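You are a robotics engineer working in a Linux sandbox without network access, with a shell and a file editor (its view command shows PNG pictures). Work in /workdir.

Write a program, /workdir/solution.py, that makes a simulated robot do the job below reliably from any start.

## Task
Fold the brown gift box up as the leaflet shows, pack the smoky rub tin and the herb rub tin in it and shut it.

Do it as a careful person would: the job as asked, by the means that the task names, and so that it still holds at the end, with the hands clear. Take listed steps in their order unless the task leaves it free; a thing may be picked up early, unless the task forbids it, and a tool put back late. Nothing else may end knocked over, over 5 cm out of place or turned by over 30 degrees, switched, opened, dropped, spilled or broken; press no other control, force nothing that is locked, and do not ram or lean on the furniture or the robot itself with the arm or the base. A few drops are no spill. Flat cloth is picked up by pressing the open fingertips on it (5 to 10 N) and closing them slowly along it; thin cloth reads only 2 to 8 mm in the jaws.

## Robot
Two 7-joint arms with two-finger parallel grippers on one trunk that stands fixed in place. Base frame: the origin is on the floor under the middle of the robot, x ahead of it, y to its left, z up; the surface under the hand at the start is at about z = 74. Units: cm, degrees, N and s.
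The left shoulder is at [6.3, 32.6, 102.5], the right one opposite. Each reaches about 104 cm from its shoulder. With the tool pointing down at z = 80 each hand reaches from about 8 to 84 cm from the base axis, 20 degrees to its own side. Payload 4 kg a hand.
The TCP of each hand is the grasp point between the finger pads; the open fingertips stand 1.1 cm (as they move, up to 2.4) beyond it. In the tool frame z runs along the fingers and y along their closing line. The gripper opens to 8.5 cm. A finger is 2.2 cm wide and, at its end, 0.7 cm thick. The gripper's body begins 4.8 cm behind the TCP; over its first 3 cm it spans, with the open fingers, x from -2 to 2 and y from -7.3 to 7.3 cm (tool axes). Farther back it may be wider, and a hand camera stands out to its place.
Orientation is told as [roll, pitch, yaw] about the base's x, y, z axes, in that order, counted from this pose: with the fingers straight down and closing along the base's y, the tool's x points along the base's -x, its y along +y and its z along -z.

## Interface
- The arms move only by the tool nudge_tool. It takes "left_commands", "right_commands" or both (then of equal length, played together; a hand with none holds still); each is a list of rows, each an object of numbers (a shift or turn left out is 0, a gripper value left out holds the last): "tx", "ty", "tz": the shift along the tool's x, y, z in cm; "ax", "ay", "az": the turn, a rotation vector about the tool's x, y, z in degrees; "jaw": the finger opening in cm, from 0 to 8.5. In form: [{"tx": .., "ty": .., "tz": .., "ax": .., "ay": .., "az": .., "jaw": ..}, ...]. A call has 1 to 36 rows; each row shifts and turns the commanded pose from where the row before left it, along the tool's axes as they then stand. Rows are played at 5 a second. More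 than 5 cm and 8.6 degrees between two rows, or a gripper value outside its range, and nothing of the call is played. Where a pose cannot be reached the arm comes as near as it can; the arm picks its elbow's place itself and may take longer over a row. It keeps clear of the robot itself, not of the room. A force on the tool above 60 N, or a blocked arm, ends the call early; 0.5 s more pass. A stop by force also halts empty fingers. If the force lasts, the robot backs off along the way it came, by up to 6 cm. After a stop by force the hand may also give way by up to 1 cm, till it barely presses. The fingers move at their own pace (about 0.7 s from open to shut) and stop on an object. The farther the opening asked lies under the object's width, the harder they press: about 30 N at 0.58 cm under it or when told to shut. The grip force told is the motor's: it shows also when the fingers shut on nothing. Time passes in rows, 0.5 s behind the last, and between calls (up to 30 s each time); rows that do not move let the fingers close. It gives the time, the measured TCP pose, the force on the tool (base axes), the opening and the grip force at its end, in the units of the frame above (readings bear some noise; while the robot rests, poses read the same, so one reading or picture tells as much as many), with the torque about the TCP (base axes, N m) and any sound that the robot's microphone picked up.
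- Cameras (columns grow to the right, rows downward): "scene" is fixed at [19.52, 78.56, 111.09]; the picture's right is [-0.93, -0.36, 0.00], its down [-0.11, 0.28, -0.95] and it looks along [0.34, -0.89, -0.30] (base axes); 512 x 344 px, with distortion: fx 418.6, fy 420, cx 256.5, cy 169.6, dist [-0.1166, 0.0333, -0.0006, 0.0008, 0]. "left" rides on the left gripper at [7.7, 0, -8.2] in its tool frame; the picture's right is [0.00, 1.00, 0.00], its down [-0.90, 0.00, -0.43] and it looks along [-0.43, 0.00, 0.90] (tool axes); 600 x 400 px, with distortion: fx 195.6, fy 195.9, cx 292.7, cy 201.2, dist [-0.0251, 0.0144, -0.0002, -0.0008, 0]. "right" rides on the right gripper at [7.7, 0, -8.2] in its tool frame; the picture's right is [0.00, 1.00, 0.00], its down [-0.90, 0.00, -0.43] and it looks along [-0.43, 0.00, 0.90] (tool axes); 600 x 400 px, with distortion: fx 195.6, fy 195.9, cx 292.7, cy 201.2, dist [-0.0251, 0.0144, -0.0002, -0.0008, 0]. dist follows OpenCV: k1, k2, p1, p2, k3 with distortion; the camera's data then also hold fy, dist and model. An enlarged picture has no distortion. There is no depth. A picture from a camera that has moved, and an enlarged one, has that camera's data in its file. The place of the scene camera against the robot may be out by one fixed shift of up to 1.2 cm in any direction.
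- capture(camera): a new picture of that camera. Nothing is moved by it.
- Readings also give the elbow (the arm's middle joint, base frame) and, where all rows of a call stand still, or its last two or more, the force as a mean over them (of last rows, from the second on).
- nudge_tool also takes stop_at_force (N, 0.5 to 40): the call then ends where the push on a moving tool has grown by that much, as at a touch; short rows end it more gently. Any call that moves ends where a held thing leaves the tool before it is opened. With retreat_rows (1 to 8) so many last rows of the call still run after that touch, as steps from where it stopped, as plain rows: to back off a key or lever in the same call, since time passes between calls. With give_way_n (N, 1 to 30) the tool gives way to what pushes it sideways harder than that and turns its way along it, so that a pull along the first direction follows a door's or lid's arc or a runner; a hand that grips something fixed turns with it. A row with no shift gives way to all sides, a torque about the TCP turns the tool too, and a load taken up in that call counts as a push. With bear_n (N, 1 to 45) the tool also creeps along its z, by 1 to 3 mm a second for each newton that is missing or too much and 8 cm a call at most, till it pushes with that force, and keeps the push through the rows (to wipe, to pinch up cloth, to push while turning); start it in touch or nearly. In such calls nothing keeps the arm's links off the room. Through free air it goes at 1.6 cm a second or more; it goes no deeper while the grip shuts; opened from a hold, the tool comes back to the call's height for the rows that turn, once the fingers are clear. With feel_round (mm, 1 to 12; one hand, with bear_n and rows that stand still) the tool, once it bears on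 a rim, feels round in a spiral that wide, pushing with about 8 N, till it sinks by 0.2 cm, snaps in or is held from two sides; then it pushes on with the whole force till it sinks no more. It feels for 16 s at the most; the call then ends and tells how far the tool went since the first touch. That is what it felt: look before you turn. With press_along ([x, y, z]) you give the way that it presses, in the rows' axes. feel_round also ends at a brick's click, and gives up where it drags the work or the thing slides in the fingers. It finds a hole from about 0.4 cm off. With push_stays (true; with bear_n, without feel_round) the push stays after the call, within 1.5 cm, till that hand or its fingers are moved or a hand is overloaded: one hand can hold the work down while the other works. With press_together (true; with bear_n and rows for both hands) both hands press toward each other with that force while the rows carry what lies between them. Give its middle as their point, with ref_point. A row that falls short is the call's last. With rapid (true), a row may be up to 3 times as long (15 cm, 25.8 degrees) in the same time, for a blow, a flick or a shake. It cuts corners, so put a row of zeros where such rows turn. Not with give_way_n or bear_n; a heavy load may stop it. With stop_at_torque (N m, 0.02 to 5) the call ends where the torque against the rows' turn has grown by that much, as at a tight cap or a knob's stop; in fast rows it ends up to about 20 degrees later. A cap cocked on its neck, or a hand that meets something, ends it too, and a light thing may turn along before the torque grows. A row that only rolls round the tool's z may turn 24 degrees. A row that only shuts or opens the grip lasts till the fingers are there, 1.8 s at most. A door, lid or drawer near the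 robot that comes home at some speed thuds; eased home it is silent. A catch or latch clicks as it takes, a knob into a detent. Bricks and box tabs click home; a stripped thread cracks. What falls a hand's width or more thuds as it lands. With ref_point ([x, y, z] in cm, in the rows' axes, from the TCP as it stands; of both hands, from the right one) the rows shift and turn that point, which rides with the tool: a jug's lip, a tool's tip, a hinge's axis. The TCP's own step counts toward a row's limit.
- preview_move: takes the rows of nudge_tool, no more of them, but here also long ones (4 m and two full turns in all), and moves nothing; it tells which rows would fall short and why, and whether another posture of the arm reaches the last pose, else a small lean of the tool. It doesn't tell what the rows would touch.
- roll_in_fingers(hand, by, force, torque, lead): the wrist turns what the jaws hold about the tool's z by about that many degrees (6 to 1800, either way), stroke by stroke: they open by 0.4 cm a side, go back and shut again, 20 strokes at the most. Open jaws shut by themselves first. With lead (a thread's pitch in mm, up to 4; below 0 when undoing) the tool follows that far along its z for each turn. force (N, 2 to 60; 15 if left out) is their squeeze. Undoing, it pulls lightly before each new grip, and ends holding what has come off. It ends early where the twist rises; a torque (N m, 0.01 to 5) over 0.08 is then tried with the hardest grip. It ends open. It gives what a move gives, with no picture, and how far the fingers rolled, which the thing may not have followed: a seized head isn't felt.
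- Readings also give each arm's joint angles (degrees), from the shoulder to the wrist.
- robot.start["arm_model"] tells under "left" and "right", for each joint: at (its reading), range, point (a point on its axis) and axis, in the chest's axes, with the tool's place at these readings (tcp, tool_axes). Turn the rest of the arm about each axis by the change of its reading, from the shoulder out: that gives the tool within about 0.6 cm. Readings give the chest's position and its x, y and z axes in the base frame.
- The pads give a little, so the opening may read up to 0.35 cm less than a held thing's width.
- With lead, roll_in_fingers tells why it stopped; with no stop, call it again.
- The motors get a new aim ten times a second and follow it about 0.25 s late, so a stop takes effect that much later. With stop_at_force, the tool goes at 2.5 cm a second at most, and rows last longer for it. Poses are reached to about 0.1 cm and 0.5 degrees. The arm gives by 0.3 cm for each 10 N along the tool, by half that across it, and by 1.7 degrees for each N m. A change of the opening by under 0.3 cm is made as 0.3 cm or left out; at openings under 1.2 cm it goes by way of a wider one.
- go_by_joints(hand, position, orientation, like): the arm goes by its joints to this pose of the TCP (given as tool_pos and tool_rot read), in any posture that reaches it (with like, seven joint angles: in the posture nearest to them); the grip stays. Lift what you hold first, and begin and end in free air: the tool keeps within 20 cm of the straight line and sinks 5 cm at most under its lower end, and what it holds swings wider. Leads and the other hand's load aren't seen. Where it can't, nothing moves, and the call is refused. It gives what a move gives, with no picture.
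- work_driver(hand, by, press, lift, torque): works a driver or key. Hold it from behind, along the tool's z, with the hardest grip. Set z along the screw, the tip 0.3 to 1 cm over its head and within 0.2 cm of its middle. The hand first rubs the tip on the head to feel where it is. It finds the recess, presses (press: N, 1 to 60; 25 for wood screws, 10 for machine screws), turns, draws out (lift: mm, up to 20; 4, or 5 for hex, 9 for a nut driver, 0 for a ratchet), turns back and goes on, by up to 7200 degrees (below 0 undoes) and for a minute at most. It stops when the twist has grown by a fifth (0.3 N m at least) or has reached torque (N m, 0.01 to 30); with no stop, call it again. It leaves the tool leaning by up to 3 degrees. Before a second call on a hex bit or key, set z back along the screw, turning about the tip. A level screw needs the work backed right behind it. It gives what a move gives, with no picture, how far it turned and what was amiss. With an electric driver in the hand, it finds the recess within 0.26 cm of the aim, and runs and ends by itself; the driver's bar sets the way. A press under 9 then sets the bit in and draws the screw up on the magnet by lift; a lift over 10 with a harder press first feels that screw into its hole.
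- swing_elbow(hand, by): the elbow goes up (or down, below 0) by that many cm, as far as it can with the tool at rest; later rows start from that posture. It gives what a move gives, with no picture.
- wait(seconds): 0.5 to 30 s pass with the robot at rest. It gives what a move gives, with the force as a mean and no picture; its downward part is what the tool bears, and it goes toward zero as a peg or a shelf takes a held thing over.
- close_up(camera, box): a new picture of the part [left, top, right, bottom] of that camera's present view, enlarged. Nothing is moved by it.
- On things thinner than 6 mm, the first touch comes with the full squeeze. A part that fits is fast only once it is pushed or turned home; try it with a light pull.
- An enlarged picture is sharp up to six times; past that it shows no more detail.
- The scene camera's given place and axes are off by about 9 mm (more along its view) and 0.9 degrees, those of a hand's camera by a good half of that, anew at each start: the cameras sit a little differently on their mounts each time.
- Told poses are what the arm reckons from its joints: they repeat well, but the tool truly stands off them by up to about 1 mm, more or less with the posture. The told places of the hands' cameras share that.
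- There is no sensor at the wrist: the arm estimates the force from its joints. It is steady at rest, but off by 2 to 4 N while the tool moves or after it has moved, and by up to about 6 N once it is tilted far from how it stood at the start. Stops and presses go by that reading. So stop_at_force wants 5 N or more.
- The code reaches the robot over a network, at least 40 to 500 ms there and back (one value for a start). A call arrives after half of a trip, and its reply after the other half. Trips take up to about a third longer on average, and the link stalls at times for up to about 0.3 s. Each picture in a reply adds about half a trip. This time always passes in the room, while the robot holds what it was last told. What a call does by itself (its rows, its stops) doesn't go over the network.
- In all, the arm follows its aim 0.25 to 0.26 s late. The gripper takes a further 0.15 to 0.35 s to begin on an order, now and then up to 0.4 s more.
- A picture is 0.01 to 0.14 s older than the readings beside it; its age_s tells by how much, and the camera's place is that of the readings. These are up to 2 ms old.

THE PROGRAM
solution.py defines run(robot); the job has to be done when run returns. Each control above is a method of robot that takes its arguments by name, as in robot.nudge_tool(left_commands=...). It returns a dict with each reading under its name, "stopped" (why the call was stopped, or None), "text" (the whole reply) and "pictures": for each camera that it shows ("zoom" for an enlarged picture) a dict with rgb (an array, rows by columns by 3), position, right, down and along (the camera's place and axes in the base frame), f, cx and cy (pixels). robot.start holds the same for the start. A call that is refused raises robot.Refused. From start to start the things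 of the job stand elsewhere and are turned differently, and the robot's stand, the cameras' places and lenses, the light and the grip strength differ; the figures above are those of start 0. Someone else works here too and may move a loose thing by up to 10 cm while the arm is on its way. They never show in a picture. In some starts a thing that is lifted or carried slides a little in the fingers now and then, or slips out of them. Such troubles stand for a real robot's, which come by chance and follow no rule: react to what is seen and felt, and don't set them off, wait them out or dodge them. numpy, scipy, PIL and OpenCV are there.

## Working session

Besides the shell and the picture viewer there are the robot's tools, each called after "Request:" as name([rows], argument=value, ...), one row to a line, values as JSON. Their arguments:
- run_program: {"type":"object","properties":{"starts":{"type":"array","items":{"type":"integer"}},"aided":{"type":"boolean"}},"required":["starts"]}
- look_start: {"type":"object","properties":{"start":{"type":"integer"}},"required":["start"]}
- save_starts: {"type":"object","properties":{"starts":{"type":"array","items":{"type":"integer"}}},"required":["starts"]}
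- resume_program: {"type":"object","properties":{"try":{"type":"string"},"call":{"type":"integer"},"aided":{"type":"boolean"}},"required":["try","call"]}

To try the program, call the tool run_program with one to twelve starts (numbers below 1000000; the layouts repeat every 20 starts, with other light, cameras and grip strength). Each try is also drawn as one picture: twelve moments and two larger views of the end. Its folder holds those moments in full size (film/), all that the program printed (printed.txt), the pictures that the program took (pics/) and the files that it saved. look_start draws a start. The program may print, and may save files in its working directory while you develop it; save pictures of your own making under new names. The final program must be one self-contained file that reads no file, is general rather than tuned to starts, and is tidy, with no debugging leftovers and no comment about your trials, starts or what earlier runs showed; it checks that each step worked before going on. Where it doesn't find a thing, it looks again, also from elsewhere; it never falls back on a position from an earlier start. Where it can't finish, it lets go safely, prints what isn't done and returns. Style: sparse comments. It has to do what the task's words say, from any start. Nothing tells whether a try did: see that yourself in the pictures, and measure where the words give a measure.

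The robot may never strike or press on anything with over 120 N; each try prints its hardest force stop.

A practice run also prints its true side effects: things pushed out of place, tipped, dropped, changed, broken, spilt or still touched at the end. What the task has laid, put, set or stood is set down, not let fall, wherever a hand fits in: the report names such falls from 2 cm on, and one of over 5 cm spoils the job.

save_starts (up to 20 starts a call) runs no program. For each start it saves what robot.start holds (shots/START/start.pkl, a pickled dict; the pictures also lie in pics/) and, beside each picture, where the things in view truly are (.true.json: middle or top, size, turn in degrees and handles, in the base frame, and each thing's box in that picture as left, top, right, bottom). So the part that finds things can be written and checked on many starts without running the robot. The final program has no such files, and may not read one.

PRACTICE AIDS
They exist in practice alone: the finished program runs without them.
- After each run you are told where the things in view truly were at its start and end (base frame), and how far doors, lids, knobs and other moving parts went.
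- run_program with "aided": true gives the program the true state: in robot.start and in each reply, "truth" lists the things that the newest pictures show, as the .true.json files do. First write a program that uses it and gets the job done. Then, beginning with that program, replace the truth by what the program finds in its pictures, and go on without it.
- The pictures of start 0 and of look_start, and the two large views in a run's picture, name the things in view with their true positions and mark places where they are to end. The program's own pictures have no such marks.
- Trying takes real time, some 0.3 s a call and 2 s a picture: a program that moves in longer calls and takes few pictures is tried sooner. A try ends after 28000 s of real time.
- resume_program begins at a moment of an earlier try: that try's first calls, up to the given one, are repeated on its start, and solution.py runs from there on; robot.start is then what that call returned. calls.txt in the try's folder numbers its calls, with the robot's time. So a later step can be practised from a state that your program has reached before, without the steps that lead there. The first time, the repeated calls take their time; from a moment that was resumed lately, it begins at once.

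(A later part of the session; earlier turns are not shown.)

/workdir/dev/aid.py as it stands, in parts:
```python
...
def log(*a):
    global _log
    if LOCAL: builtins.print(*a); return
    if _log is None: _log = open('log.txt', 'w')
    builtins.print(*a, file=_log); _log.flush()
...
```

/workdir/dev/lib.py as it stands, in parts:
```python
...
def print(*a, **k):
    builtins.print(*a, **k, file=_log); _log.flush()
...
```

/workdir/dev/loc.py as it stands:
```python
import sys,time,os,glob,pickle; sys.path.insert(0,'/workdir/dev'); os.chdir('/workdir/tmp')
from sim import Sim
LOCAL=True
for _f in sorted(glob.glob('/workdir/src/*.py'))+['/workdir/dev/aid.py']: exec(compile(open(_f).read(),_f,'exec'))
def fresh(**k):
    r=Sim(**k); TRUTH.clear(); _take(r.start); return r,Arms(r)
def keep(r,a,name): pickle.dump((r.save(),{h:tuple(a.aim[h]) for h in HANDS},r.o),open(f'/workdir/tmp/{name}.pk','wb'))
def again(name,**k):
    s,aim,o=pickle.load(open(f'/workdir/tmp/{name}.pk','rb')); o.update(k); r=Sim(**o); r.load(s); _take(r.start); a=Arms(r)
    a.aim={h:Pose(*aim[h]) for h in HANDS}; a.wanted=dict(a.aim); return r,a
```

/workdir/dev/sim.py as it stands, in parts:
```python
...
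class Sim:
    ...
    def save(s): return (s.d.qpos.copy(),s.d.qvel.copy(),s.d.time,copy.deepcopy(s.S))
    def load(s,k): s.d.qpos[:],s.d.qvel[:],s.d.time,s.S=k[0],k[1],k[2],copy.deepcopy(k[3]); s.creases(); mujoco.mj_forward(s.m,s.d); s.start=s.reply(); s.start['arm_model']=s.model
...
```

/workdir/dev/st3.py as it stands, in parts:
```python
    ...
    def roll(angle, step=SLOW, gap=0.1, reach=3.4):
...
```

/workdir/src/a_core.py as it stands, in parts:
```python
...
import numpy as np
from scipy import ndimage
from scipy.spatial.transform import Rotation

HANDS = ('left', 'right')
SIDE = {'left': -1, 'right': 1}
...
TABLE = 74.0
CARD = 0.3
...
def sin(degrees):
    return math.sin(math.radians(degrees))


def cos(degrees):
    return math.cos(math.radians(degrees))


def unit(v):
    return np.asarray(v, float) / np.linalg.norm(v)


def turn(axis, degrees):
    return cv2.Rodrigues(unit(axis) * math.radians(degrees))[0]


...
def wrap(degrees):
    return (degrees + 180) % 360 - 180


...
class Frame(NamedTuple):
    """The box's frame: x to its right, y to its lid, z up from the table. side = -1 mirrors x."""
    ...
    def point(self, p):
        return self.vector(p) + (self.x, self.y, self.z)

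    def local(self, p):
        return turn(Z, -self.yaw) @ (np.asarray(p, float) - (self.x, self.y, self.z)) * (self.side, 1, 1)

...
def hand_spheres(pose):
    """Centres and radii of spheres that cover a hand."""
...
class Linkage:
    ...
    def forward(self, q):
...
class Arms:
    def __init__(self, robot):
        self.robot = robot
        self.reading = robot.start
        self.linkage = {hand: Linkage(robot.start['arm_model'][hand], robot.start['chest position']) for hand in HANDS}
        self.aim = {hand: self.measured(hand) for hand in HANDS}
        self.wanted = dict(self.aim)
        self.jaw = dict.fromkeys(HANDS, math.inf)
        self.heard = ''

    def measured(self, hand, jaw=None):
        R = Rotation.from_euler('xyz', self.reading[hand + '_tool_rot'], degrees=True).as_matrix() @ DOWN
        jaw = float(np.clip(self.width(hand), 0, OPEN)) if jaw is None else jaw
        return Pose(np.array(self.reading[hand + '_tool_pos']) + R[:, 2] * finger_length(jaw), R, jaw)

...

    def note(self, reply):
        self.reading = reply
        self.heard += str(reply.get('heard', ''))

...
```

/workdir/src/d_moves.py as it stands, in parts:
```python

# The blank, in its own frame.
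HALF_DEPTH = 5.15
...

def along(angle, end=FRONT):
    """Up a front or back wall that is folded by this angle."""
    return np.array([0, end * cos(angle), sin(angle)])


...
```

```bash
cd /workdir; python3 - <<'E'
s=open('src/d_moves.py').read()
i=s.index('# The blank, in its own'); j=s.index('def along(')
open('src/d_moves.py','w').write(s[:i]+s[j:])
s=open('src/a_core.py').read()
s=s.replace("from scipy import ndimage\n","from scipy import ndimage, optimize\n")
open('src/a_core.py','w').write(s)
E
cat > src/b_card.py <<'E'


# The blank, in its own frame.
HALF_DEPTH = 5.15
WALL, LID = 5.5, 9.95
EAR_X, SIDE_X, WING_X = 8.0, 8.32, 7.2
FRONT, BACK = -1, 1
TIN_RADIUS, TIN_HEIGHT = 2.55, 2.4


def cut_panels():
    """Each panel's parent and outline. An outline starts and ends at the ends of the panel's crease."""
    wide = lambda half: half + [(-x, y) for x, y in half[::-1]]
    deep = lambda half: half + [(x, -y) for x, y in half[::-1]]
    panels = {'floor': (None, wide([(SIDE_X, -HALF_DEPTH), (SIDE_X, HALF_DEPTH)])),
              'front wall': ('floor', wide([(8, -5.15), (8, -10.65), (1, -10.65), (0.7, -9.95), (0.01, -9.65)])),
              'back wall': ('floor', wide([(8, 5.15), (8, 10.65)])),
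              'lid': ('back wall', wide([(7.2, 10.65), (7.2, 20.6)])),
              'tuck': ('lid', wide([(6.65, 20.6), (6.65, 23.2), (6.3, 24.4), (5.6, 25.1), (4.5, 25.4)]))}
    ear = [(8, 5.45), (12.25, 5.45), (12.65, 5.85), (12.65, 8.9), (10.15, 10.3), (8, 10.45)]
    wing = [(7.2, 10.95), (7.9, 11.05), (8.65, 11.4), (9.4, 12), (10.2, 12.85), (11, 13.95), (11.7, 15.15), (11.7, 18.45), (7.2, 20)]
    for hand in HANDS:
        for name, parent, outline in (('outer wall', 'floor', deep([(SIDE_X, 5.3), (13.83, 5.3)])),
                                      ('wall top', f'{hand} outer wall', deep([(13.83, 4.93), (14.52, 4.93)])),
                                      ('inner wall', f'{hand} wall top', deep([(14.52, 4.9), (19.75, 4.65), (19.75, 1), (20.05, 1)])),
                                      ('front ear', 'front wall', [(x, -y) for x, y in ear]),
                                      ('back ear', 'back wall', ear), ('wing', 'lid', wing)):
            panels[f'{hand} {name}'] = parent, [(x * SIDE[hand], y) for x, y in outline]
    return {name: (parent, np.array([(x, y, CARD / 2) for x, y in outline])) for name, (parent, outline) in panels.items()}


PANELS = cut_panels()


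def within(outline, points):
    """Which points lie within a flat outline."""
    a, b = outline[:, None], np.roll(outline, -1, 0)[:, None]
    x, y = points[:, 0], points[:, 1]
    spans = (a[..., 1] > y) != (b[..., 1] > y)
    crossing = a[..., 0] + (y - a[..., 1]) * (b[..., 0] - a[..., 0]) / (b[..., 1] - a[..., 1] + 1e-9)
    return (spans & (x < crossing)).sum(0) % 2 == 1


def edge_points(outline, spacing=0.5):
    """Points along an outline, with the way out of it."""
    points, outward = [], []
    winding = np.sign(np.cross(outline, np.roll(outline, -1, 0))[:, 2].sum())
    for a, b in zip(outline, np.roll(outline, -1, 0)):
        n = round(np.linalg.norm(b - a) / spacing)
        points += [a + (b - a) * (i + 0.5) / n for i in range(n)]
        outward += [np.cross(unit(b - a), Z) * winding] * n
    return np.array(points), np.array(outward)


EDGES = {name: edge_points(outline) for name, (_, outline) in PANELS.items()}


class Card:
    """The blank with its creases folded by these angles, in the box's frame."""

    def __init__(self, folds):
        self.places = {'floor': (np.eye(3), np.zeros(3))}
        for name, (parent, outline) in list(PANELS.items())[1:]:
            axis, (R, t) = outline[-1] - outline[0], self.places[parent]
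            M = turn(axis, folds.get(name, 0) * np.sign(np.cross(axis, outline.mean(0) - outline[0])[2]))
            self.places[name] = R @ M, t + R @ (outline[0] - M @ outline[0])
        parts = [(EDGES[name][0] @ R.T + t, EDGES[name][1] @ R.T, np.tile(R[:, 2], (len(EDGES[name][0]), 1))) for name, (R, t) in self.places.items()]
        self.points, self.outward, self.normals = (np.concatenate(column) for column in zip(*parts))
        self.names = np.concatenate([[name] * len(EDGES[name][0]) for name in self.places])

    def edges(self, eye):
        """The edges as they show from this point, their directions, and which of them are in sight."""
        toward = eye - self.points
        face = -np.sign((toward * self.normals).sum(1) * (toward * self.outward).sum(1))
        seen = np.ones(len(self.points), bool)
        for name, (R, t) in self.places.items():
            outline, others = PANELS[name][1], self.names != name
            beside, origin = (self.points + self.outward * 0.45 - t) @ R, (eye - t) @ R
            seen &= ~(others & (np.abs(beside[:, 2] - CARD / 2) < 0.15) & (np.abs(self.normals @ R[:, 2]) > 0.9) & within(outline, beside))
            own = (self.points + self.outward * 0.1 - t) @ R
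            share = (own[:, 2] - CARD / 2) / (own[:, 2] - origin[2] + 1e-9)
            seen &= ~(others & (share > 0.002) & (share < 1) & within(outline, own + (origin - own) * share[:, None]))
        return self.points + self.normals * face[:, None] * CARD / 2, np.cross(self.normals, self.outward), seen
E
cat > src/c_eyes.py <<'E'


class View:
    """A picture without distortion. error is its camera's shift and turn on the mount, shared by that camera's pictures."""

    def __init__(self, picture, error, spheres):
        self.K = np.array([[picture['f'], 0, picture['cx']], [0, picture.get('fy', picture['f']), picture['cy']], [0, 0, 1]])
        self.size = picture['rgb'].shape[1::-1]
        maps = cv2.initUndistortRectifyMap(self.K, np.array(picture.get('dist', np.zeros(5)), float), None, self.K, self.size, cv2.CV_32FC1)
        self.rgb = cv2.remap(picture['rgb'], *maps, cv2.INTER_CUBIC, borderMode=cv2.BORDER_REPLICATE)
        self.told_axes, self.told_place = np.array([picture[k] for k in ('right', 'down', 'along')]), np.array(picture['position'])
        self.error, self.spheres = error, spheres
        logs = np.log(cv2.GaussianBlur(self.rgb.astype(np.float32), (0, 0), 0.8) + 12)
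        self.warmth, self.redness = logs[..., 0] - logs[..., 2], logs[..., 0] - logs[..., 1]
        self.lightness = logs.mean(2)
        gy, gx = np.gradient(np.dstack([self.lightness, 2 * self.warmth]), axis=(0, 1))
        self.tensor = np.dstack([(gx * gx).sum(2), (gy * gy).sum(2), (gx * gy).sum(2)])
        xx, yy, xy = self.tensor.transpose(2, 0, 1)
        self.grain = np.dstack([yy - xx, -2 * xy]) / (xx + yy + 0.05 ** 2)[..., None]

    @property
    def place(self):
        return self.told_place + self.error[:3] @ self.told_axes

    def project(self, points):
        lens = self.K @ cv2.Rodrigues(np.radians(self.error[3:]))[0] @ self.told_axes
        q = (points - self.place.astype(points.dtype)) @ lens.T.astype(points.dtype)
        return q[..., :2] / np.maximum(q[..., 2:], 1e-3)

    def sees(self, points):
        """Which points are in the picture and not behind the robot."""
        pixels, (centres, radii) = self.project(points), self.spheres
        rays, to_centres = points - self.place, centres - self.place
        lengths = np.linalg.norm(rays, axis=1)[:, None]
        ahead = rays / lengths @ to_centres.T
        hidden = ((to_centres ** 2).sum(1) - ahead ** 2 < radii ** 2) & (ahead > 0) & (ahead < lengths) & (np.linalg.norm(to_centres, axis=1) > radii + 0.5)
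        return ((pixels > 4) & (pixels < np.subtract(self.size, 5))).all(1) & ~hidden.any(1)

    def heading(self, points, directions):
        pixels = self.project(points)
        step = self.project(points + directions * 0.1) - pixels
        return pixels, step / (np.linalg.norm(step, axis=-1, keepdims=True) + 1e-9)

    def agreement(self, points, directions, blur):
        """How well edges in the picture run along these lines, from -1 to 1. Rows of lines in, rows of numbers out."""
        pixels, heading = self.heading(points.astype(np.float32), directions.astype(np.float32))
        grain = sample(cv2.GaussianBlur(self.grain, (0, 0), blur) if blur else self.grain, pixels)
        u, v = heading[..., 0], heading[..., 1]
        return grain[..., 0] * (u * u - v * v) + grain[..., 1] * 2 * u * v

    def nearest_edges(self, points, directions, reach):
        """Where the picture's edges cross the normals of these lines: pixels, normals and weights."""
        pixels, heading = self.heading(points, directions)
        normals, steps = heading[:, ::-1] * (1, -1), np.arange(-reach, reach + 0.1, 0.25)
        tensor = sample(self.tensor, pixels[:, None] + normals[:, None] * steps[:, None])
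        u, v = normals.T[..., None]
        strength = np.sqrt(np.maximum(tensor[..., 0] * u * u + tensor[..., 1] * v * v + 2 * tensor[..., 2] * u * v, 0))
        strength = ndimage.gaussian_filter1d(strength, 2, axis=1)
        best = (strength * (1 - 0.5 * (steps / reach) ** 2)).argmax(1)
        peak = strength[np.arange(len(best)), best]
        return pixels + normals * steps[best, None], normals, np.clip(peak / 0.06 - 0.3, 0, 1)


def sample(image, pixels):
    return cv2.remap(image, np.ascontiguousarray(pixels, np.float32), None, cv2.INTER_LINEAR)


def placed(frames, points, shift=True):
    """The same points in each of these frames, given as rows of x, y and yaw."""
    c, s = np.cos(np.radians(frames[:, 2:])), np.sin(np.radians(frames[:, 2:]))
    x, y, z = points.T
    return np.stack([c * x - s * y + frames[:, :1] * shift, s * x + c * y + frames[:, 1:2] * shift, z + TABLE * shift + 0 * c], -1)


def in_sight(view, card, box):
    points, directions, seen = card.edges(box.local(view.place))
    return points, directions, seen & view.sees(placed(np.array([box[:3]]), points)[0])


def scores(views, card, box, frames, blur, most=1000, anywhere=False):
    """How well the card matches the pictures in each of these frames, which lie about the box unless it may be anywhere."""
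    total, count = np.zeros(len(frames)), 0
    for view in views:
        points, directions, seen = card.edges(Z * 99) if anywhere else in_sight(view, card, box)
        chosen = np.flatnonzero(seen)[::max(1, round(seen.sum() / most))]
        if len(chosen):
            pixels = blur * view.K[0, 0] / np.linalg.norm(view.place - box.point((0, 0, 0)))
            for i in range(0, len(frames), 8000):
                part = frames[i:i + 8000].astype(np.float32)
                total[i:i + 8000] += view.agreement(placed(part, points[chosen]), placed(part, directions[chosen], False), pixels).sum(1)
            count += len(chosen)
    return total / max(count, 60)


def around(box, reach, step, swing, turn_step):
    shifts, turns = np.arange(-reach, reach + 0.01, step), np.arange(-swing, swing + 0.01, turn_step)
    return np.stack(np.meshgrid(shifts, shifts, turns), -1).reshape(-1, 3) + box[:3]


def best_frame(views, card, box, reach=1.5, swing=6):
    for frames, blur in (((reach, 0.5, swing, 2), 0.3), ((0.4, 0.2, 2, 1), 0.12)):
        frames = around(box, *frames)
        box = Frame(*frames[scores(views, card, box, frames, blur, 200).argmax()])
    return box


def search(views, card, box, reach, swing, anywhere=False):
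    """The frame in which the card matches best, from a rough search and a closer one about each of its peaks."""
    frames = around(box, reach, 1.25, swing, 5)
    rough, found = scores(views, card, box, frames, 0.65, 100, anywhere), []
    for _ in range(8):
        peak = frames[rough.argmax()]
        rough[(np.linalg.norm(frames[:, :2] - peak[:2], axis=1) < 3) & (np.abs(wrap(frames[:, 2] - peak[2])) < 12)] = -1
        found.append(best_frame(views, card, Frame(*peak)))
    return max(found, key=lambda frame: match(views, card, frame))


def match(views, card, box):
    return float(scores(views, card, box, np.array([box[:3]]), 0.08)[0])


def fit(views, card, box, errors=(), reaches=(3, 2, 1.5)):
    """Fits the box's frame, and these camera errors too, to the pictures' edges."""
    for reach in reaches:
        pairs = []
        for view in views:
            points, directions, seen = in_sight(view, card, box)
            if seen.any():
                frame = np.array([box[:3]])
                pairs.append((view, points[seen], *view.nearest_edges(placed(frame, points[seen])[0], placed(frame, directions[seen], False)[0], reach)))

        def misses(values):
            for error, new in zip(errors, values[3:].reshape(-1, 6)):
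                error[:] = new
            gaps = [((view.project(placed(values[None, :3], points)[0]) - pixels) * normals).sum(1) * weights for view, points, pixels, normals, weights in pairs]
            gaps = np.concatenate([*gaps, []])
            return np.r_[gaps / np.hypot(1, gaps / 1.5), values[3:] * 3, values[:3] - box[:3]]

        values = optimize.least_squares(misses, np.concatenate([box[:3], *errors]), max_nfev=12).x
        misses(values)
        box = Frame(*values[:3])
    return box
E
cat > dev/vis.py <<'E'
exec(open('/workdir/dev/loc.py').read())
import json
from PIL import Image
class Fake:
    def __init__(s,st): s.start=st
def truth(n):
    seen={}
    for f in glob.glob(f'/workdir/shots/{n}/pics/*.true.json'):
        T=json.load(open(f)); T=T['things'] if isinstance(T,dict) and 'things' in T else T
        for t in T: seen[t['name']]=t
    return seen
def draw(view,card,box,k=1):
    im=cv2.resize(view.rgb,None,fx=k,fy=k,interpolation=cv2.INTER_CUBIC); p,d,s=in_sight(view,card,box)
    for u in view.project(placed(np.array([box[:3]]),p)[0])[s]: cv2.circle(im,tuple(np.round(((u+.5)*k-.5)*8).astype(int)),6,(0,255,255),-1,cv2.LINE_AA,3)
    return im
def sheet(ims,cols,W=None):
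    if W: ims=[cv2.resize(i,(W,W*ims[0].shape[0]//ims[0].shape[1]),interpolation=cv2.INTER_AREA) for i in ims]
    ims=list(ims)
    while len(ims)%cols: ims.append(ims[0]*0)
    Image.fromarray(np.vstack([np.hstack(ims[i:i+cols]) for i in range(0,len(ims),cols)])).save('/workdir/tmp/a.png')
SHOTS=list(range(20))+[29,49,69,89,109]
E
cat > tmp/v1.py <<'E'
exec(open('/workdir/dev/vis.py').read())
ims=[]
for n in SHOTS:
    st=pickle.load(open(f'/workdir/shots/{n}/start.pkl','rb')); a=Arms(Fake(st)); t0=time.time()
    sp=[hand_spheres(a.measured(h)) for h in HANDS]; sp=tuple(np.concatenate(c) for c in zip(*sp))
    V=[View(st['pictures'][h],np.zeros(6),sp) for h in HANDS]; card=Card({})
    b=search(V,card,Frame(48,0,0),27.5,180,True); m=match(V,card,b); T=truth(n)['brown gift box']; tr=np.array([*T['centre'][:2],T['yaw']])
    err=lambda b:np.round([b.x-tr[0],b.y-tr[1],wrap(b.yaw-tr[2])],1)
    b2=fit(V,card,b,[v.error for v in V],(5,3,2,1.5))
    print(n,err(b),round(m,2),err(b2),round(match(V,card,b2),2),*[np.round(v.error,1) for v in V],round(time.time()-t0))
    if n in (0,5,15): ims+=[draw(v,card,b2,2)[:520,200:1000] for v in V]
sheet(ims,2,700)
E
python3 tmp/v1.py
```

```text
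0 [ 0.1 -0.4  0. ] 0.56 [ 0.  -0.4 -0.3] 0.71 [ 0.1 -0.4  0.3 -0.2  0.1  0.1] [-0.1  0.   0.5 -0.1 -0.2 -0.3] 4
1 [-0.1  0.5  0. ] 0.51 [-0.1  0.2 -0.2] 0.7 [-0.3 -0.1  0.1  0.1  0.1  0.2] [ 0.3 -0.2  0.7 -0.2  0.2 -0.1] 4
2 [0.1 0.7 1. ] 0.16 [-0.1  0.   0.6] 0.71 [ 0.2 -0.9  0.9 -0.1 -0.1 -0.1] [-0.2 -0.   1.1 -0.1  0.1 -0.3] 4
3 [-0.2 -0.7  0. ] 0.48 [-0.1 -0.3  0.3] 0.67 [ 0.4 -0.2  0.4  0.1 -0.1  0.1] [-0.4  0.1 -0.2  0.1 -0.1 -0.2] 4
4 [ 0.  -0.1  0. ] 0.56 [-0.1 -0.  -0.3] 0.7 [ 0.2  0.3 -0.6 -0.  -0.2  0.2] [-0.2  0.2 -0.4 -0.3  0.  -0.3] 4
5 [ 0.7 -0.   0. ] 0.53 [ 0.6  0.4 -0.2] 0.74 [ 0.3 -0.   0.4 -0.4  0.1  0.1] [-0.3  0.3 -0.9 -0.2 -0.4 -0.1] 4
6 [-0.1 -0.5  1. ] 0.42 [-0.1  0.1  0.5] 0.68 [ 0.1 -0.5  0.9  0.5 -0.4 -0.1] [-0.1  0.2 -0.2 -0.2 -0.4 -0.4] 4
7 [0.5 0.4 0. ] 0.39 [-0.1  0.1 -0.1] 0.68 [-0.1 -0.5  0.2 -0.2  0.2 -0.2] [ 0.1 -0.3  1.4  0.1  0.1  0. ] 4
8 [ 0.3 -0.3 -1. ] 0.44 [-0.2 -0.4 -0. ] 0.68 [ 0.3  0.4  0.2 -0.1  0.2  0.1] [-0.3 -0.3 -0.4 -0.1 -0.   0.4] 4
9 [-0.1 -0.7  0. ] 0.49 [0.  0.  0.2] 0.65 [ 0.5  0.1  0.3  0.  -0.3  0.4] [-0.5  0.  -0.6  0.1 -0.4 -0.5] 4
10 [-0.5 -0.3  0. ] 0.32 [-0.3  0.4 -0.3] 0.65 [-0.   0.1 -0.2  0.1  0.   0.2] [ 0.   0.1 -0.3  0.  -0.5 -0.4] 3
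11 [-0.  -0.2  0. ] 0.37 [ 0.1 -0.2  0. ] 0.72 [ 0.2  0.4 -0.1 -0.1  0.  -0.3] [-0.2 -0.3  0.  -0.3 -0.2  0.4] 4
12 [ 0.4 -0.3  1. ] 0.54 [-0.1 -0.   0.7] 0.66 [ 0.1 -0.3  0.6 -0.6  0.5 -0.3] [-0.1 -0.  -0.  -0.4 -0.6  0.2] 4
13 [ 0.  -0.5  0. ] 0.44 [ 0.2  0.2 -0.3] 0.73 [ 0.6  0.1  0.1  0.1 -0.4  0.2] [-0.6 -0.  -0.3 -0.1 -0.3 -0.4] 4
14 [ 0.1 -0.3  0. ] 0.52 [ 0.  -0.4  0.2] 0.71 [ 0.3  0.  -0.4 -0.1  0.2  0.2] [-0.3  0.3 -0.2 -0.1 -0.3 -0.5] 4
15 [ 0.1 -0.7  0. ] 0.45 [ 0.1 -0.2 -0.4] 0.64 [ 0.1 -0.2  0.6  0.3  0.1  0.2] [-0.1  0.1 -0.4 -0.4 -0.5 -0.3] 3
16 [-0.3 -0.8 -1. ] 0.4 [-0.3 -0.2 -0.2] 0.69 [-0.1 -0.4  0.6 -0.4  0.  -0.3] [ 0.1  0.2 -0.2  0.5 -0.5  0. ] 3
17 [-0.6  0.   0. ] 0.39 [ 0.1  0.2 -0.4] 0.7 [ 0.  -0.3 -0.8 -0.   0.1 -0.1] [-0.   0.5  0.4  0.1 -0.1 -0.5] 3
18 [ 0.1 -0.2  0. ] 0.53 [ 0.2 -0.2 -0.3] 0.7 [-0.   0.2 -0.1  0.2 -0.1  0.3] [ 0.  -0.3  0.1 -0.   0.  -0.2] 4
19 [ 0.2  0.  -1. ] 0.5 [ 0.3 -0.3 -0.6] 0.69 [-0.   0.2 -0.3 -0.1  0.1 -0.1] [ 0.  -0.1 -0.1 -0.5  0.   0.2] 3
29 [-0.4  0.3  0. ] 0.3 [-0.2 -0.1  0.1] 0.71 [-0.3  0.2 -0.3  0.5 -0.1 -0.1] [ 0.3 -0.2  0.3  0.2 -0.7 -0.1] 3
49 [-0.1 -0.2 -1. ] 0.49 [-0. -0. -0.] 0.67 [ 0.2 -0.1  0.1 -0.1  0.3  0.2] [-0.2  0.1 -0.   0.3 -0.4 -0.2] 3
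69 [-0.8  0.6  0. ] 0.38 [-0.1  0.  -0.4] 0.68 [ 0.5  0.5 -1.6 -0.1  0.4  0.3] [-0.5 -0.1  0.8  0.2 -0.2 -0.4] 3
89 [ 0.1 -0.2  0. ] 0.45 [-0.3 -0.1  0. ] 0.67 [-0.2 -0.2  0.8  0.1 -0.1  0. ] [ 0.2 -0.4  0.6 -0.3 -0.2 -0.1] 3
109 [-0.8  0.6  0. ] 0.35 [-0.8  0.1 -0.2] 0.71 [ 0.4 -0.4  1.3 -0.1 -0.4 -0.2] [-0.4 -0.4  0.3  0.3 -0.2 -0. ] 3
```

```bash
cd /workdir; cat > tmp/v2.py <<'E'
exec(open('/workdir/dev/vis.py').read())
ims=[];maps=[]
for n in SHOTS:
    st=pickle.load(open(f'/workdir/shots/{n}/start.pkl','rb')); a=Arms(Fake(st)); T=truth(n)
    sp=[hand_spheres(a.measured(h)) for h in HANDS]; sp=tuple(np.concatenate(c) for c in zip(*sp))
    V=[View(st['pictures'][h],np.zeros(6),sp) for h in HANDS]; out=[]
    for v,name in zip(V,('smoky','herb')):
        c=np.array(T[name+' rub tin']['centre'])+(0,0,1.2); g=np.mgrid[-5:5:.08,-5:5:.08]; P=np.dstack([g[0]+c[0],g[1]+c[1],g[0]*0+c[2]]); px=v.project(P)
        ims.append(sample(v.rgb,px)); r=np.hypot(*g); out+=[f'{np.median(sample(f,px)[m]):.2f}' for m in (r<1.5,r>4) for f in (v.redness,v.warmth,v.lightness)]+['|']
    if n%2: print(n,*out)
sheet(ims[:48],12)
E
python3 tmp/v2.py
```

```text
1 0.50 1.05 4.80 0.33 0.85 4.84 | -0.17 0.22 5.10 0.25 0.59 5.19 |
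3 0.47 0.92 4.75 0.32 0.74 4.74 | -0.24 0.22 4.75 0.30 0.73 4.81 |
5 0.46 0.89 4.75 0.26 0.66 4.80 | -0.12 0.28 4.94 0.29 0.73 4.93 |
7 0.43 0.89 4.70 0.29 0.76 4.73 | -0.20 0.31 4.85 0.31 0.79 4.97 |
9 0.40 0.83 5.02 0.26 0.71 5.00 | -0.16 0.28 5.23 0.21 0.63 5.30 |
11 0.48 0.97 4.76 0.30 0.77 4.85 | -0.15 0.19 5.06 0.25 0.57 5.10 |
13 0.45 0.86 4.96 0.30 0.69 4.90 | 0.00 0.00 0.00 0.00 0.00 0.00 |
15 0.43 0.86 5.00 0.25 0.63 4.97 | -0.18 0.12 5.33 0.17 0.42 5.33 |
17 0.45 0.90 5.00 0.32 0.77 4.99 | -0.20 0.24 4.97 0.32 0.75 4.98 |
19 0.46 0.96 4.98 0.28 0.67 4.78 | -0.18 0.28 4.96 0.32 0.78 4.98 |
29 0.43 0.86 4.89 0.29 0.76 4.87 | -0.22 0.18 5.11 0.23 0.65 5.21 |
49 0.45 0.91 5.02 0.29 0.76 5.04 | -0.22 0.26 4.99 0.25 0.68 5.16 |
69 0.50 0.96 4.74 0.36 0.86 4.75 | -0.20 0.20 5.01 0.27 0.70 5.04 |
89 0.45 0.85 4.91 0.29 0.71 4.93 | -0.15 0.25 4.92 0.26 0.72 4.91 |
109 0.44 0.93 4.87 0.29 0.78 4.88 | -0.21 0.17 5.06 0.25 0.68 5.12 |
```

View /workdir/tmp/a.png

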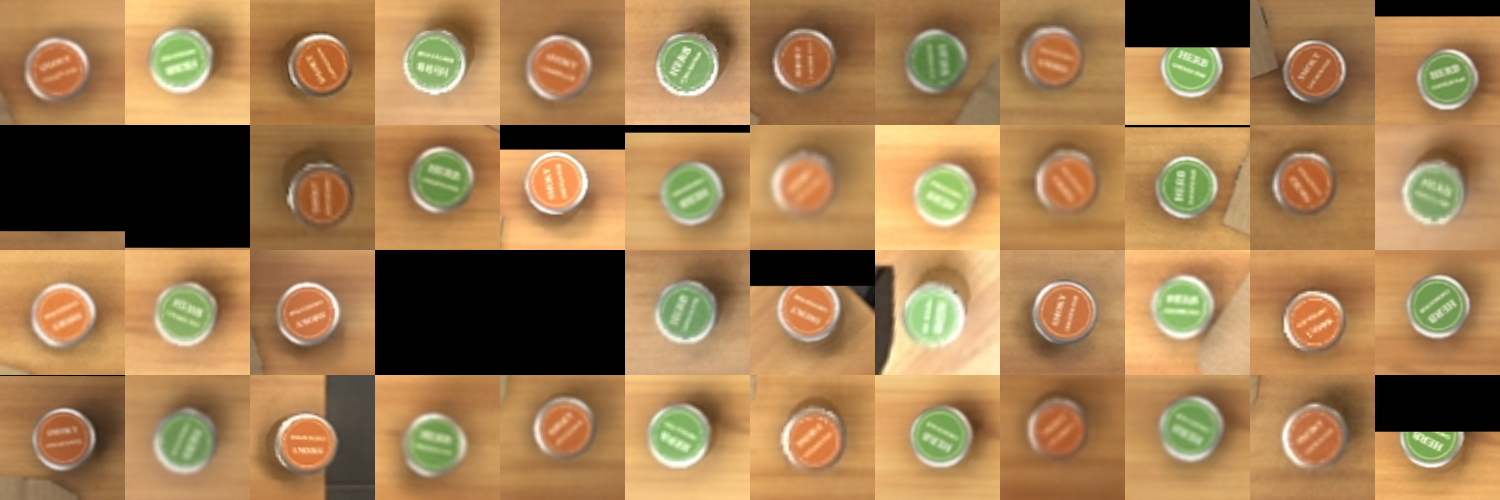

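```bash
cd /workdir; python3 - <<'E'
s=open('src/a_core.py').read()
s=s.replace('''    def note(self, reply):''','''    def spheres(self):
        """Centres and radii of spheres that cover both arms."""
        parts = [hand_spheres(self.measured(hand)) for hand in HANDS]
        for hand in HANDS:
            joints = self.linkage[hand].forward(np.array(self.reading[hand + '_joint angles']))[2]
            parts += [(np.linspace(joints[i], joints[i + 2], 8), np.full(8, 5.5)) for i in (1, 3)]
        return [np.concatenate(column) for column in zip(*parts)]

    def note(self, reply):''')
open('src/a_core.py','w').write(s)
E
cat >> src/c_eyes.py <<'E'


def grid(low, high, step, z):
    x, y = np.mgrid[low[0]:high[0]:step, low[1]:high[1]:step]
    return np.dstack([x, y, np.full_like(x, z)])


def from_above(view, points, *images):
    """What the view shows at a grid of points, and where it shows them."""
    pixels = view.project(points)
    seen = view.sees(points[::3, ::3].reshape(-1, 3)).reshape(points[::3, ::3].shape[:2])
    return seen.repeat(3, 0).repeat(3, 1)[:points.shape[0], :points.shape[1]], *[sample(image, pixels) for image in images]


def label_in(view, name, low, high, step, z):
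    """The best likeness of a tin's lid, a coloured disc in a bare rim: its score and place."""
    points = grid(np.subtract(low, 3), np.add(high, 3), step, z)
    colour = view.redness - 0.33 if name == 'smoky' else np.minimum(-view.redness, view.warmth - view.redness)
    seen, colour = from_above(view, points, colour)
    x, y = np.mgrid[-round(3 / step):round(3 / step) + 1, -round(3 / step):round(3 / step) + 1] * step
    radius, sector = np.hypot(x, y), np.arctan2(y, x) // (math.pi / 3) % 6
    mean = lambda image, mask: cv2.filter2D(image.astype(np.float32), -1, (mask / mask.sum()).astype(np.float32), borderType=cv2.BORDER_CONSTANT)
    disc, rim = (radius > 1.2) & (radius < 2.05), (radius > 2.15) & (radius < 2.55)
    steps = np.array([mean(colour, disc & (sector == i)) - mean(colour, rim & (sector == i)) for i in range(6)])
    score = (steps.min(0) + steps.mean(0)) / 2 * (mean(seen, radius < 2.6) > 0.9) * (mean(colour, radius < 2) > 0.03)
    best = np.unravel_index(score.argmax(), score.shape)
    return float(score[best]), points[best]


def find_tin(views, name, near=(50, -8), reach=(38, 62), floor=TABLE):
    found = [(*label_in(view, name, np.subtract(near, reach), np.add(near, reach), 0.2, floor + TIN_HEIGHT), view) for view in views]
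    score, place, view = max(found, key=lambda one: one[0])
    return label_in(view, name, place[:2] - 0.6, place[:2] + 0.6, 0.08, place[2])[1] if score > 0.09 else None


class Bench:
    """A map of the table: how far each place is from its edge, and from what stands on it."""
    LOW, HIGH, STEP = (5, -80), (110, 70), 0.5

    def __init__(self, views, box):
        points = grid(self.LOW, self.HIGH, self.STEP, TABLE)
        local = (points - box.point((0, 0, 0))) @ turn(Z, box.yaw)
        blank = np.any([within(outline, local.reshape(-1, 3)) for _, outline in PANELS.values()], 0).reshape(points.shape[:2])
        blank, wood = ndimage.binary_dilation(blank, iterations=3), np.zeros(points.shape[:2], bool)
        near = ndimage.binary_dilation(blank, iterations=12) & ~blank
        for view in views:
            seen, warmth, redness = from_above(view, points, view.warmth, view.redness)
            if (seen & near).sum() > 100:
                usual = np.percentile(warmth[seen & near], 70)
                wood |= seen & (warmth > 0.55 * usual) & (redness > 0.1)
        parts = ndimage.label(ndimage.binary_opening(wood | blank, iterations=2))[0]
        free = parts == np.bincount(parts[blank]).argmax()
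        corners = cv2.boxPoints(cv2.minAreaRect(np.argwhere(ndimage.binary_opening(free & ~blank, iterations=2))[:, ::-1].astype(np.int32)))
        top = cv2.fillConvexPoly(np.zeros(free.shape, np.uint8), np.round(corners).astype(np.int32), 1) > 0
        standing = ndimage.binary_opening(top & ~free, iterations=8)
        standing = ndimage.binary_dilation(standing, iterations=8, mask=top & ~free)
        self.points = points
        self.inside = (ndimage.distance_transform_edt(np.pad(top, 1))[1:-1, 1:-1] - ndimage.distance_transform_edt(~top)) * self.STEP
        self.clear = ndimage.distance_transform_edt(~(standing | (points[..., 0] < 14))) * self.STEP

    def at(self, field, points):
        cells = np.round((np.asarray(points)[..., :2] - self.LOW) / self.STEP).astype(int)
        return field[np.clip(cells[..., 0], 0, field.shape[0] - 1), np.clip(cells[..., 1], 0, field.shape[1] - 1)]
E
cat > tmp/v3.py <<'E'
exec(open('/workdir/dev/vis.py').read())
ims=[]
for n in SHOTS[:20]:
    st=pickle.load(open(f'/workdir/shots/{n}/start.pkl','rb')); a=Arms(Fake(st)); T=truth(n); b=T['brown gift box']; b=Frame(*b['centre'][:2],b['yaw'])
    V=[View(st['pictures'][h],np.zeros(6),a.spheres()) for h in HANDS]; out=[]; t0=time.time()
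    for name in ('smoky','herb'):
        c=np.array(T[name+' rub tin']['centre'])
        for v in V:
            s,p=label_in(v,name,(12,-70),(88,54),.2,76.4); out.append(f'{s:.2f}/{np.linalg.norm((p-c)[:2]):.1f}')
    B=Bench(V,b); print(n,*out,round(time.time()-t0,1))
    im=np.zeros((*B.inside.shape,3),np.uint8)
    for v in V:
        s,rgb=from_above(v,B.points,v.rgb); im[s]=rgb[s]
    im[np.abs(B.inside)<.6]=(0,255,0); im[(B.clear>0)&(B.clear<.8)]=(255,0,255)
    ims.append(cv2.putText(im[::-1,::-1].copy(),str(n),(4,20),0,.7,(255,255,0),2))
sheet(ims,5)
E
python3 tmp/v3.py
```

```text
0 0.23/0.7 0.18/0.3 -0.00/56.9 0.19/0.6 0.5
1 0.22/0.6 0.04/22.3 0.07/1.5 0.18/0.3 0.5
2 0.23/0.6 0.02/38.7 0.07/2.3 0.18/0.1 0.5
3 0.22/0.6 0.16/0.6 0.22/1.2 0.24/0.2 0.5
4 0.17/0.7 0.00/112.5 0.23/0.5 0.04/1.7 0.5
5 0.28/0.7 0.03/34.8 -0.00/51.8 0.28/1.5 0.5
6 -0.00/100.5 -0.00/100.5 0.00/55.3 -0.00/55.3 0.6
7 0.15/1.1 0.05/52.5 0.20/0.7 0.22/0.8 0.5
8 0.23/0.6 0.17/0.8 0.00/51.4 0.24/0.4 0.5
9 0.14/0.7 0.16/1.0 -0.00/41.8 0.21/0.8 0.5
10 0.15/0.5 0.03/12.5 0.22/1.3 0.26/0.1 0.5
11 0.20/0.5 0.16/1.2 0.18/0.3 0.17/0.4 0.5
12 0.25/0.1 0.16/0.8 0.00/63.8 0.21/0.2 0.5
13 0.27/0.4 -0.00/94.3 -0.00/37.7 -0.00/37.7 0.5
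14 0.00/104.9 0.22/0.9 0.00/67.7 0.21/0.3 0.5
15 0.06/0.4 0.00/91.8 0.16/0.8 0.16/0.4 0.5
16 0.27/0.2 0.16/1.5 -0.00/50.2 0.22/0.9 0.5
17 0.20/0.7 0.02/28.8 0.18/1.6 0.23/0.6 0.5
18 0.28/0.0 0.02/29.6 -0.00/52.2 0.20/0.3 0.5
19 0.25/0.5 0.02/23.4 0.26/0.3 0.23/0.6 0.5
```

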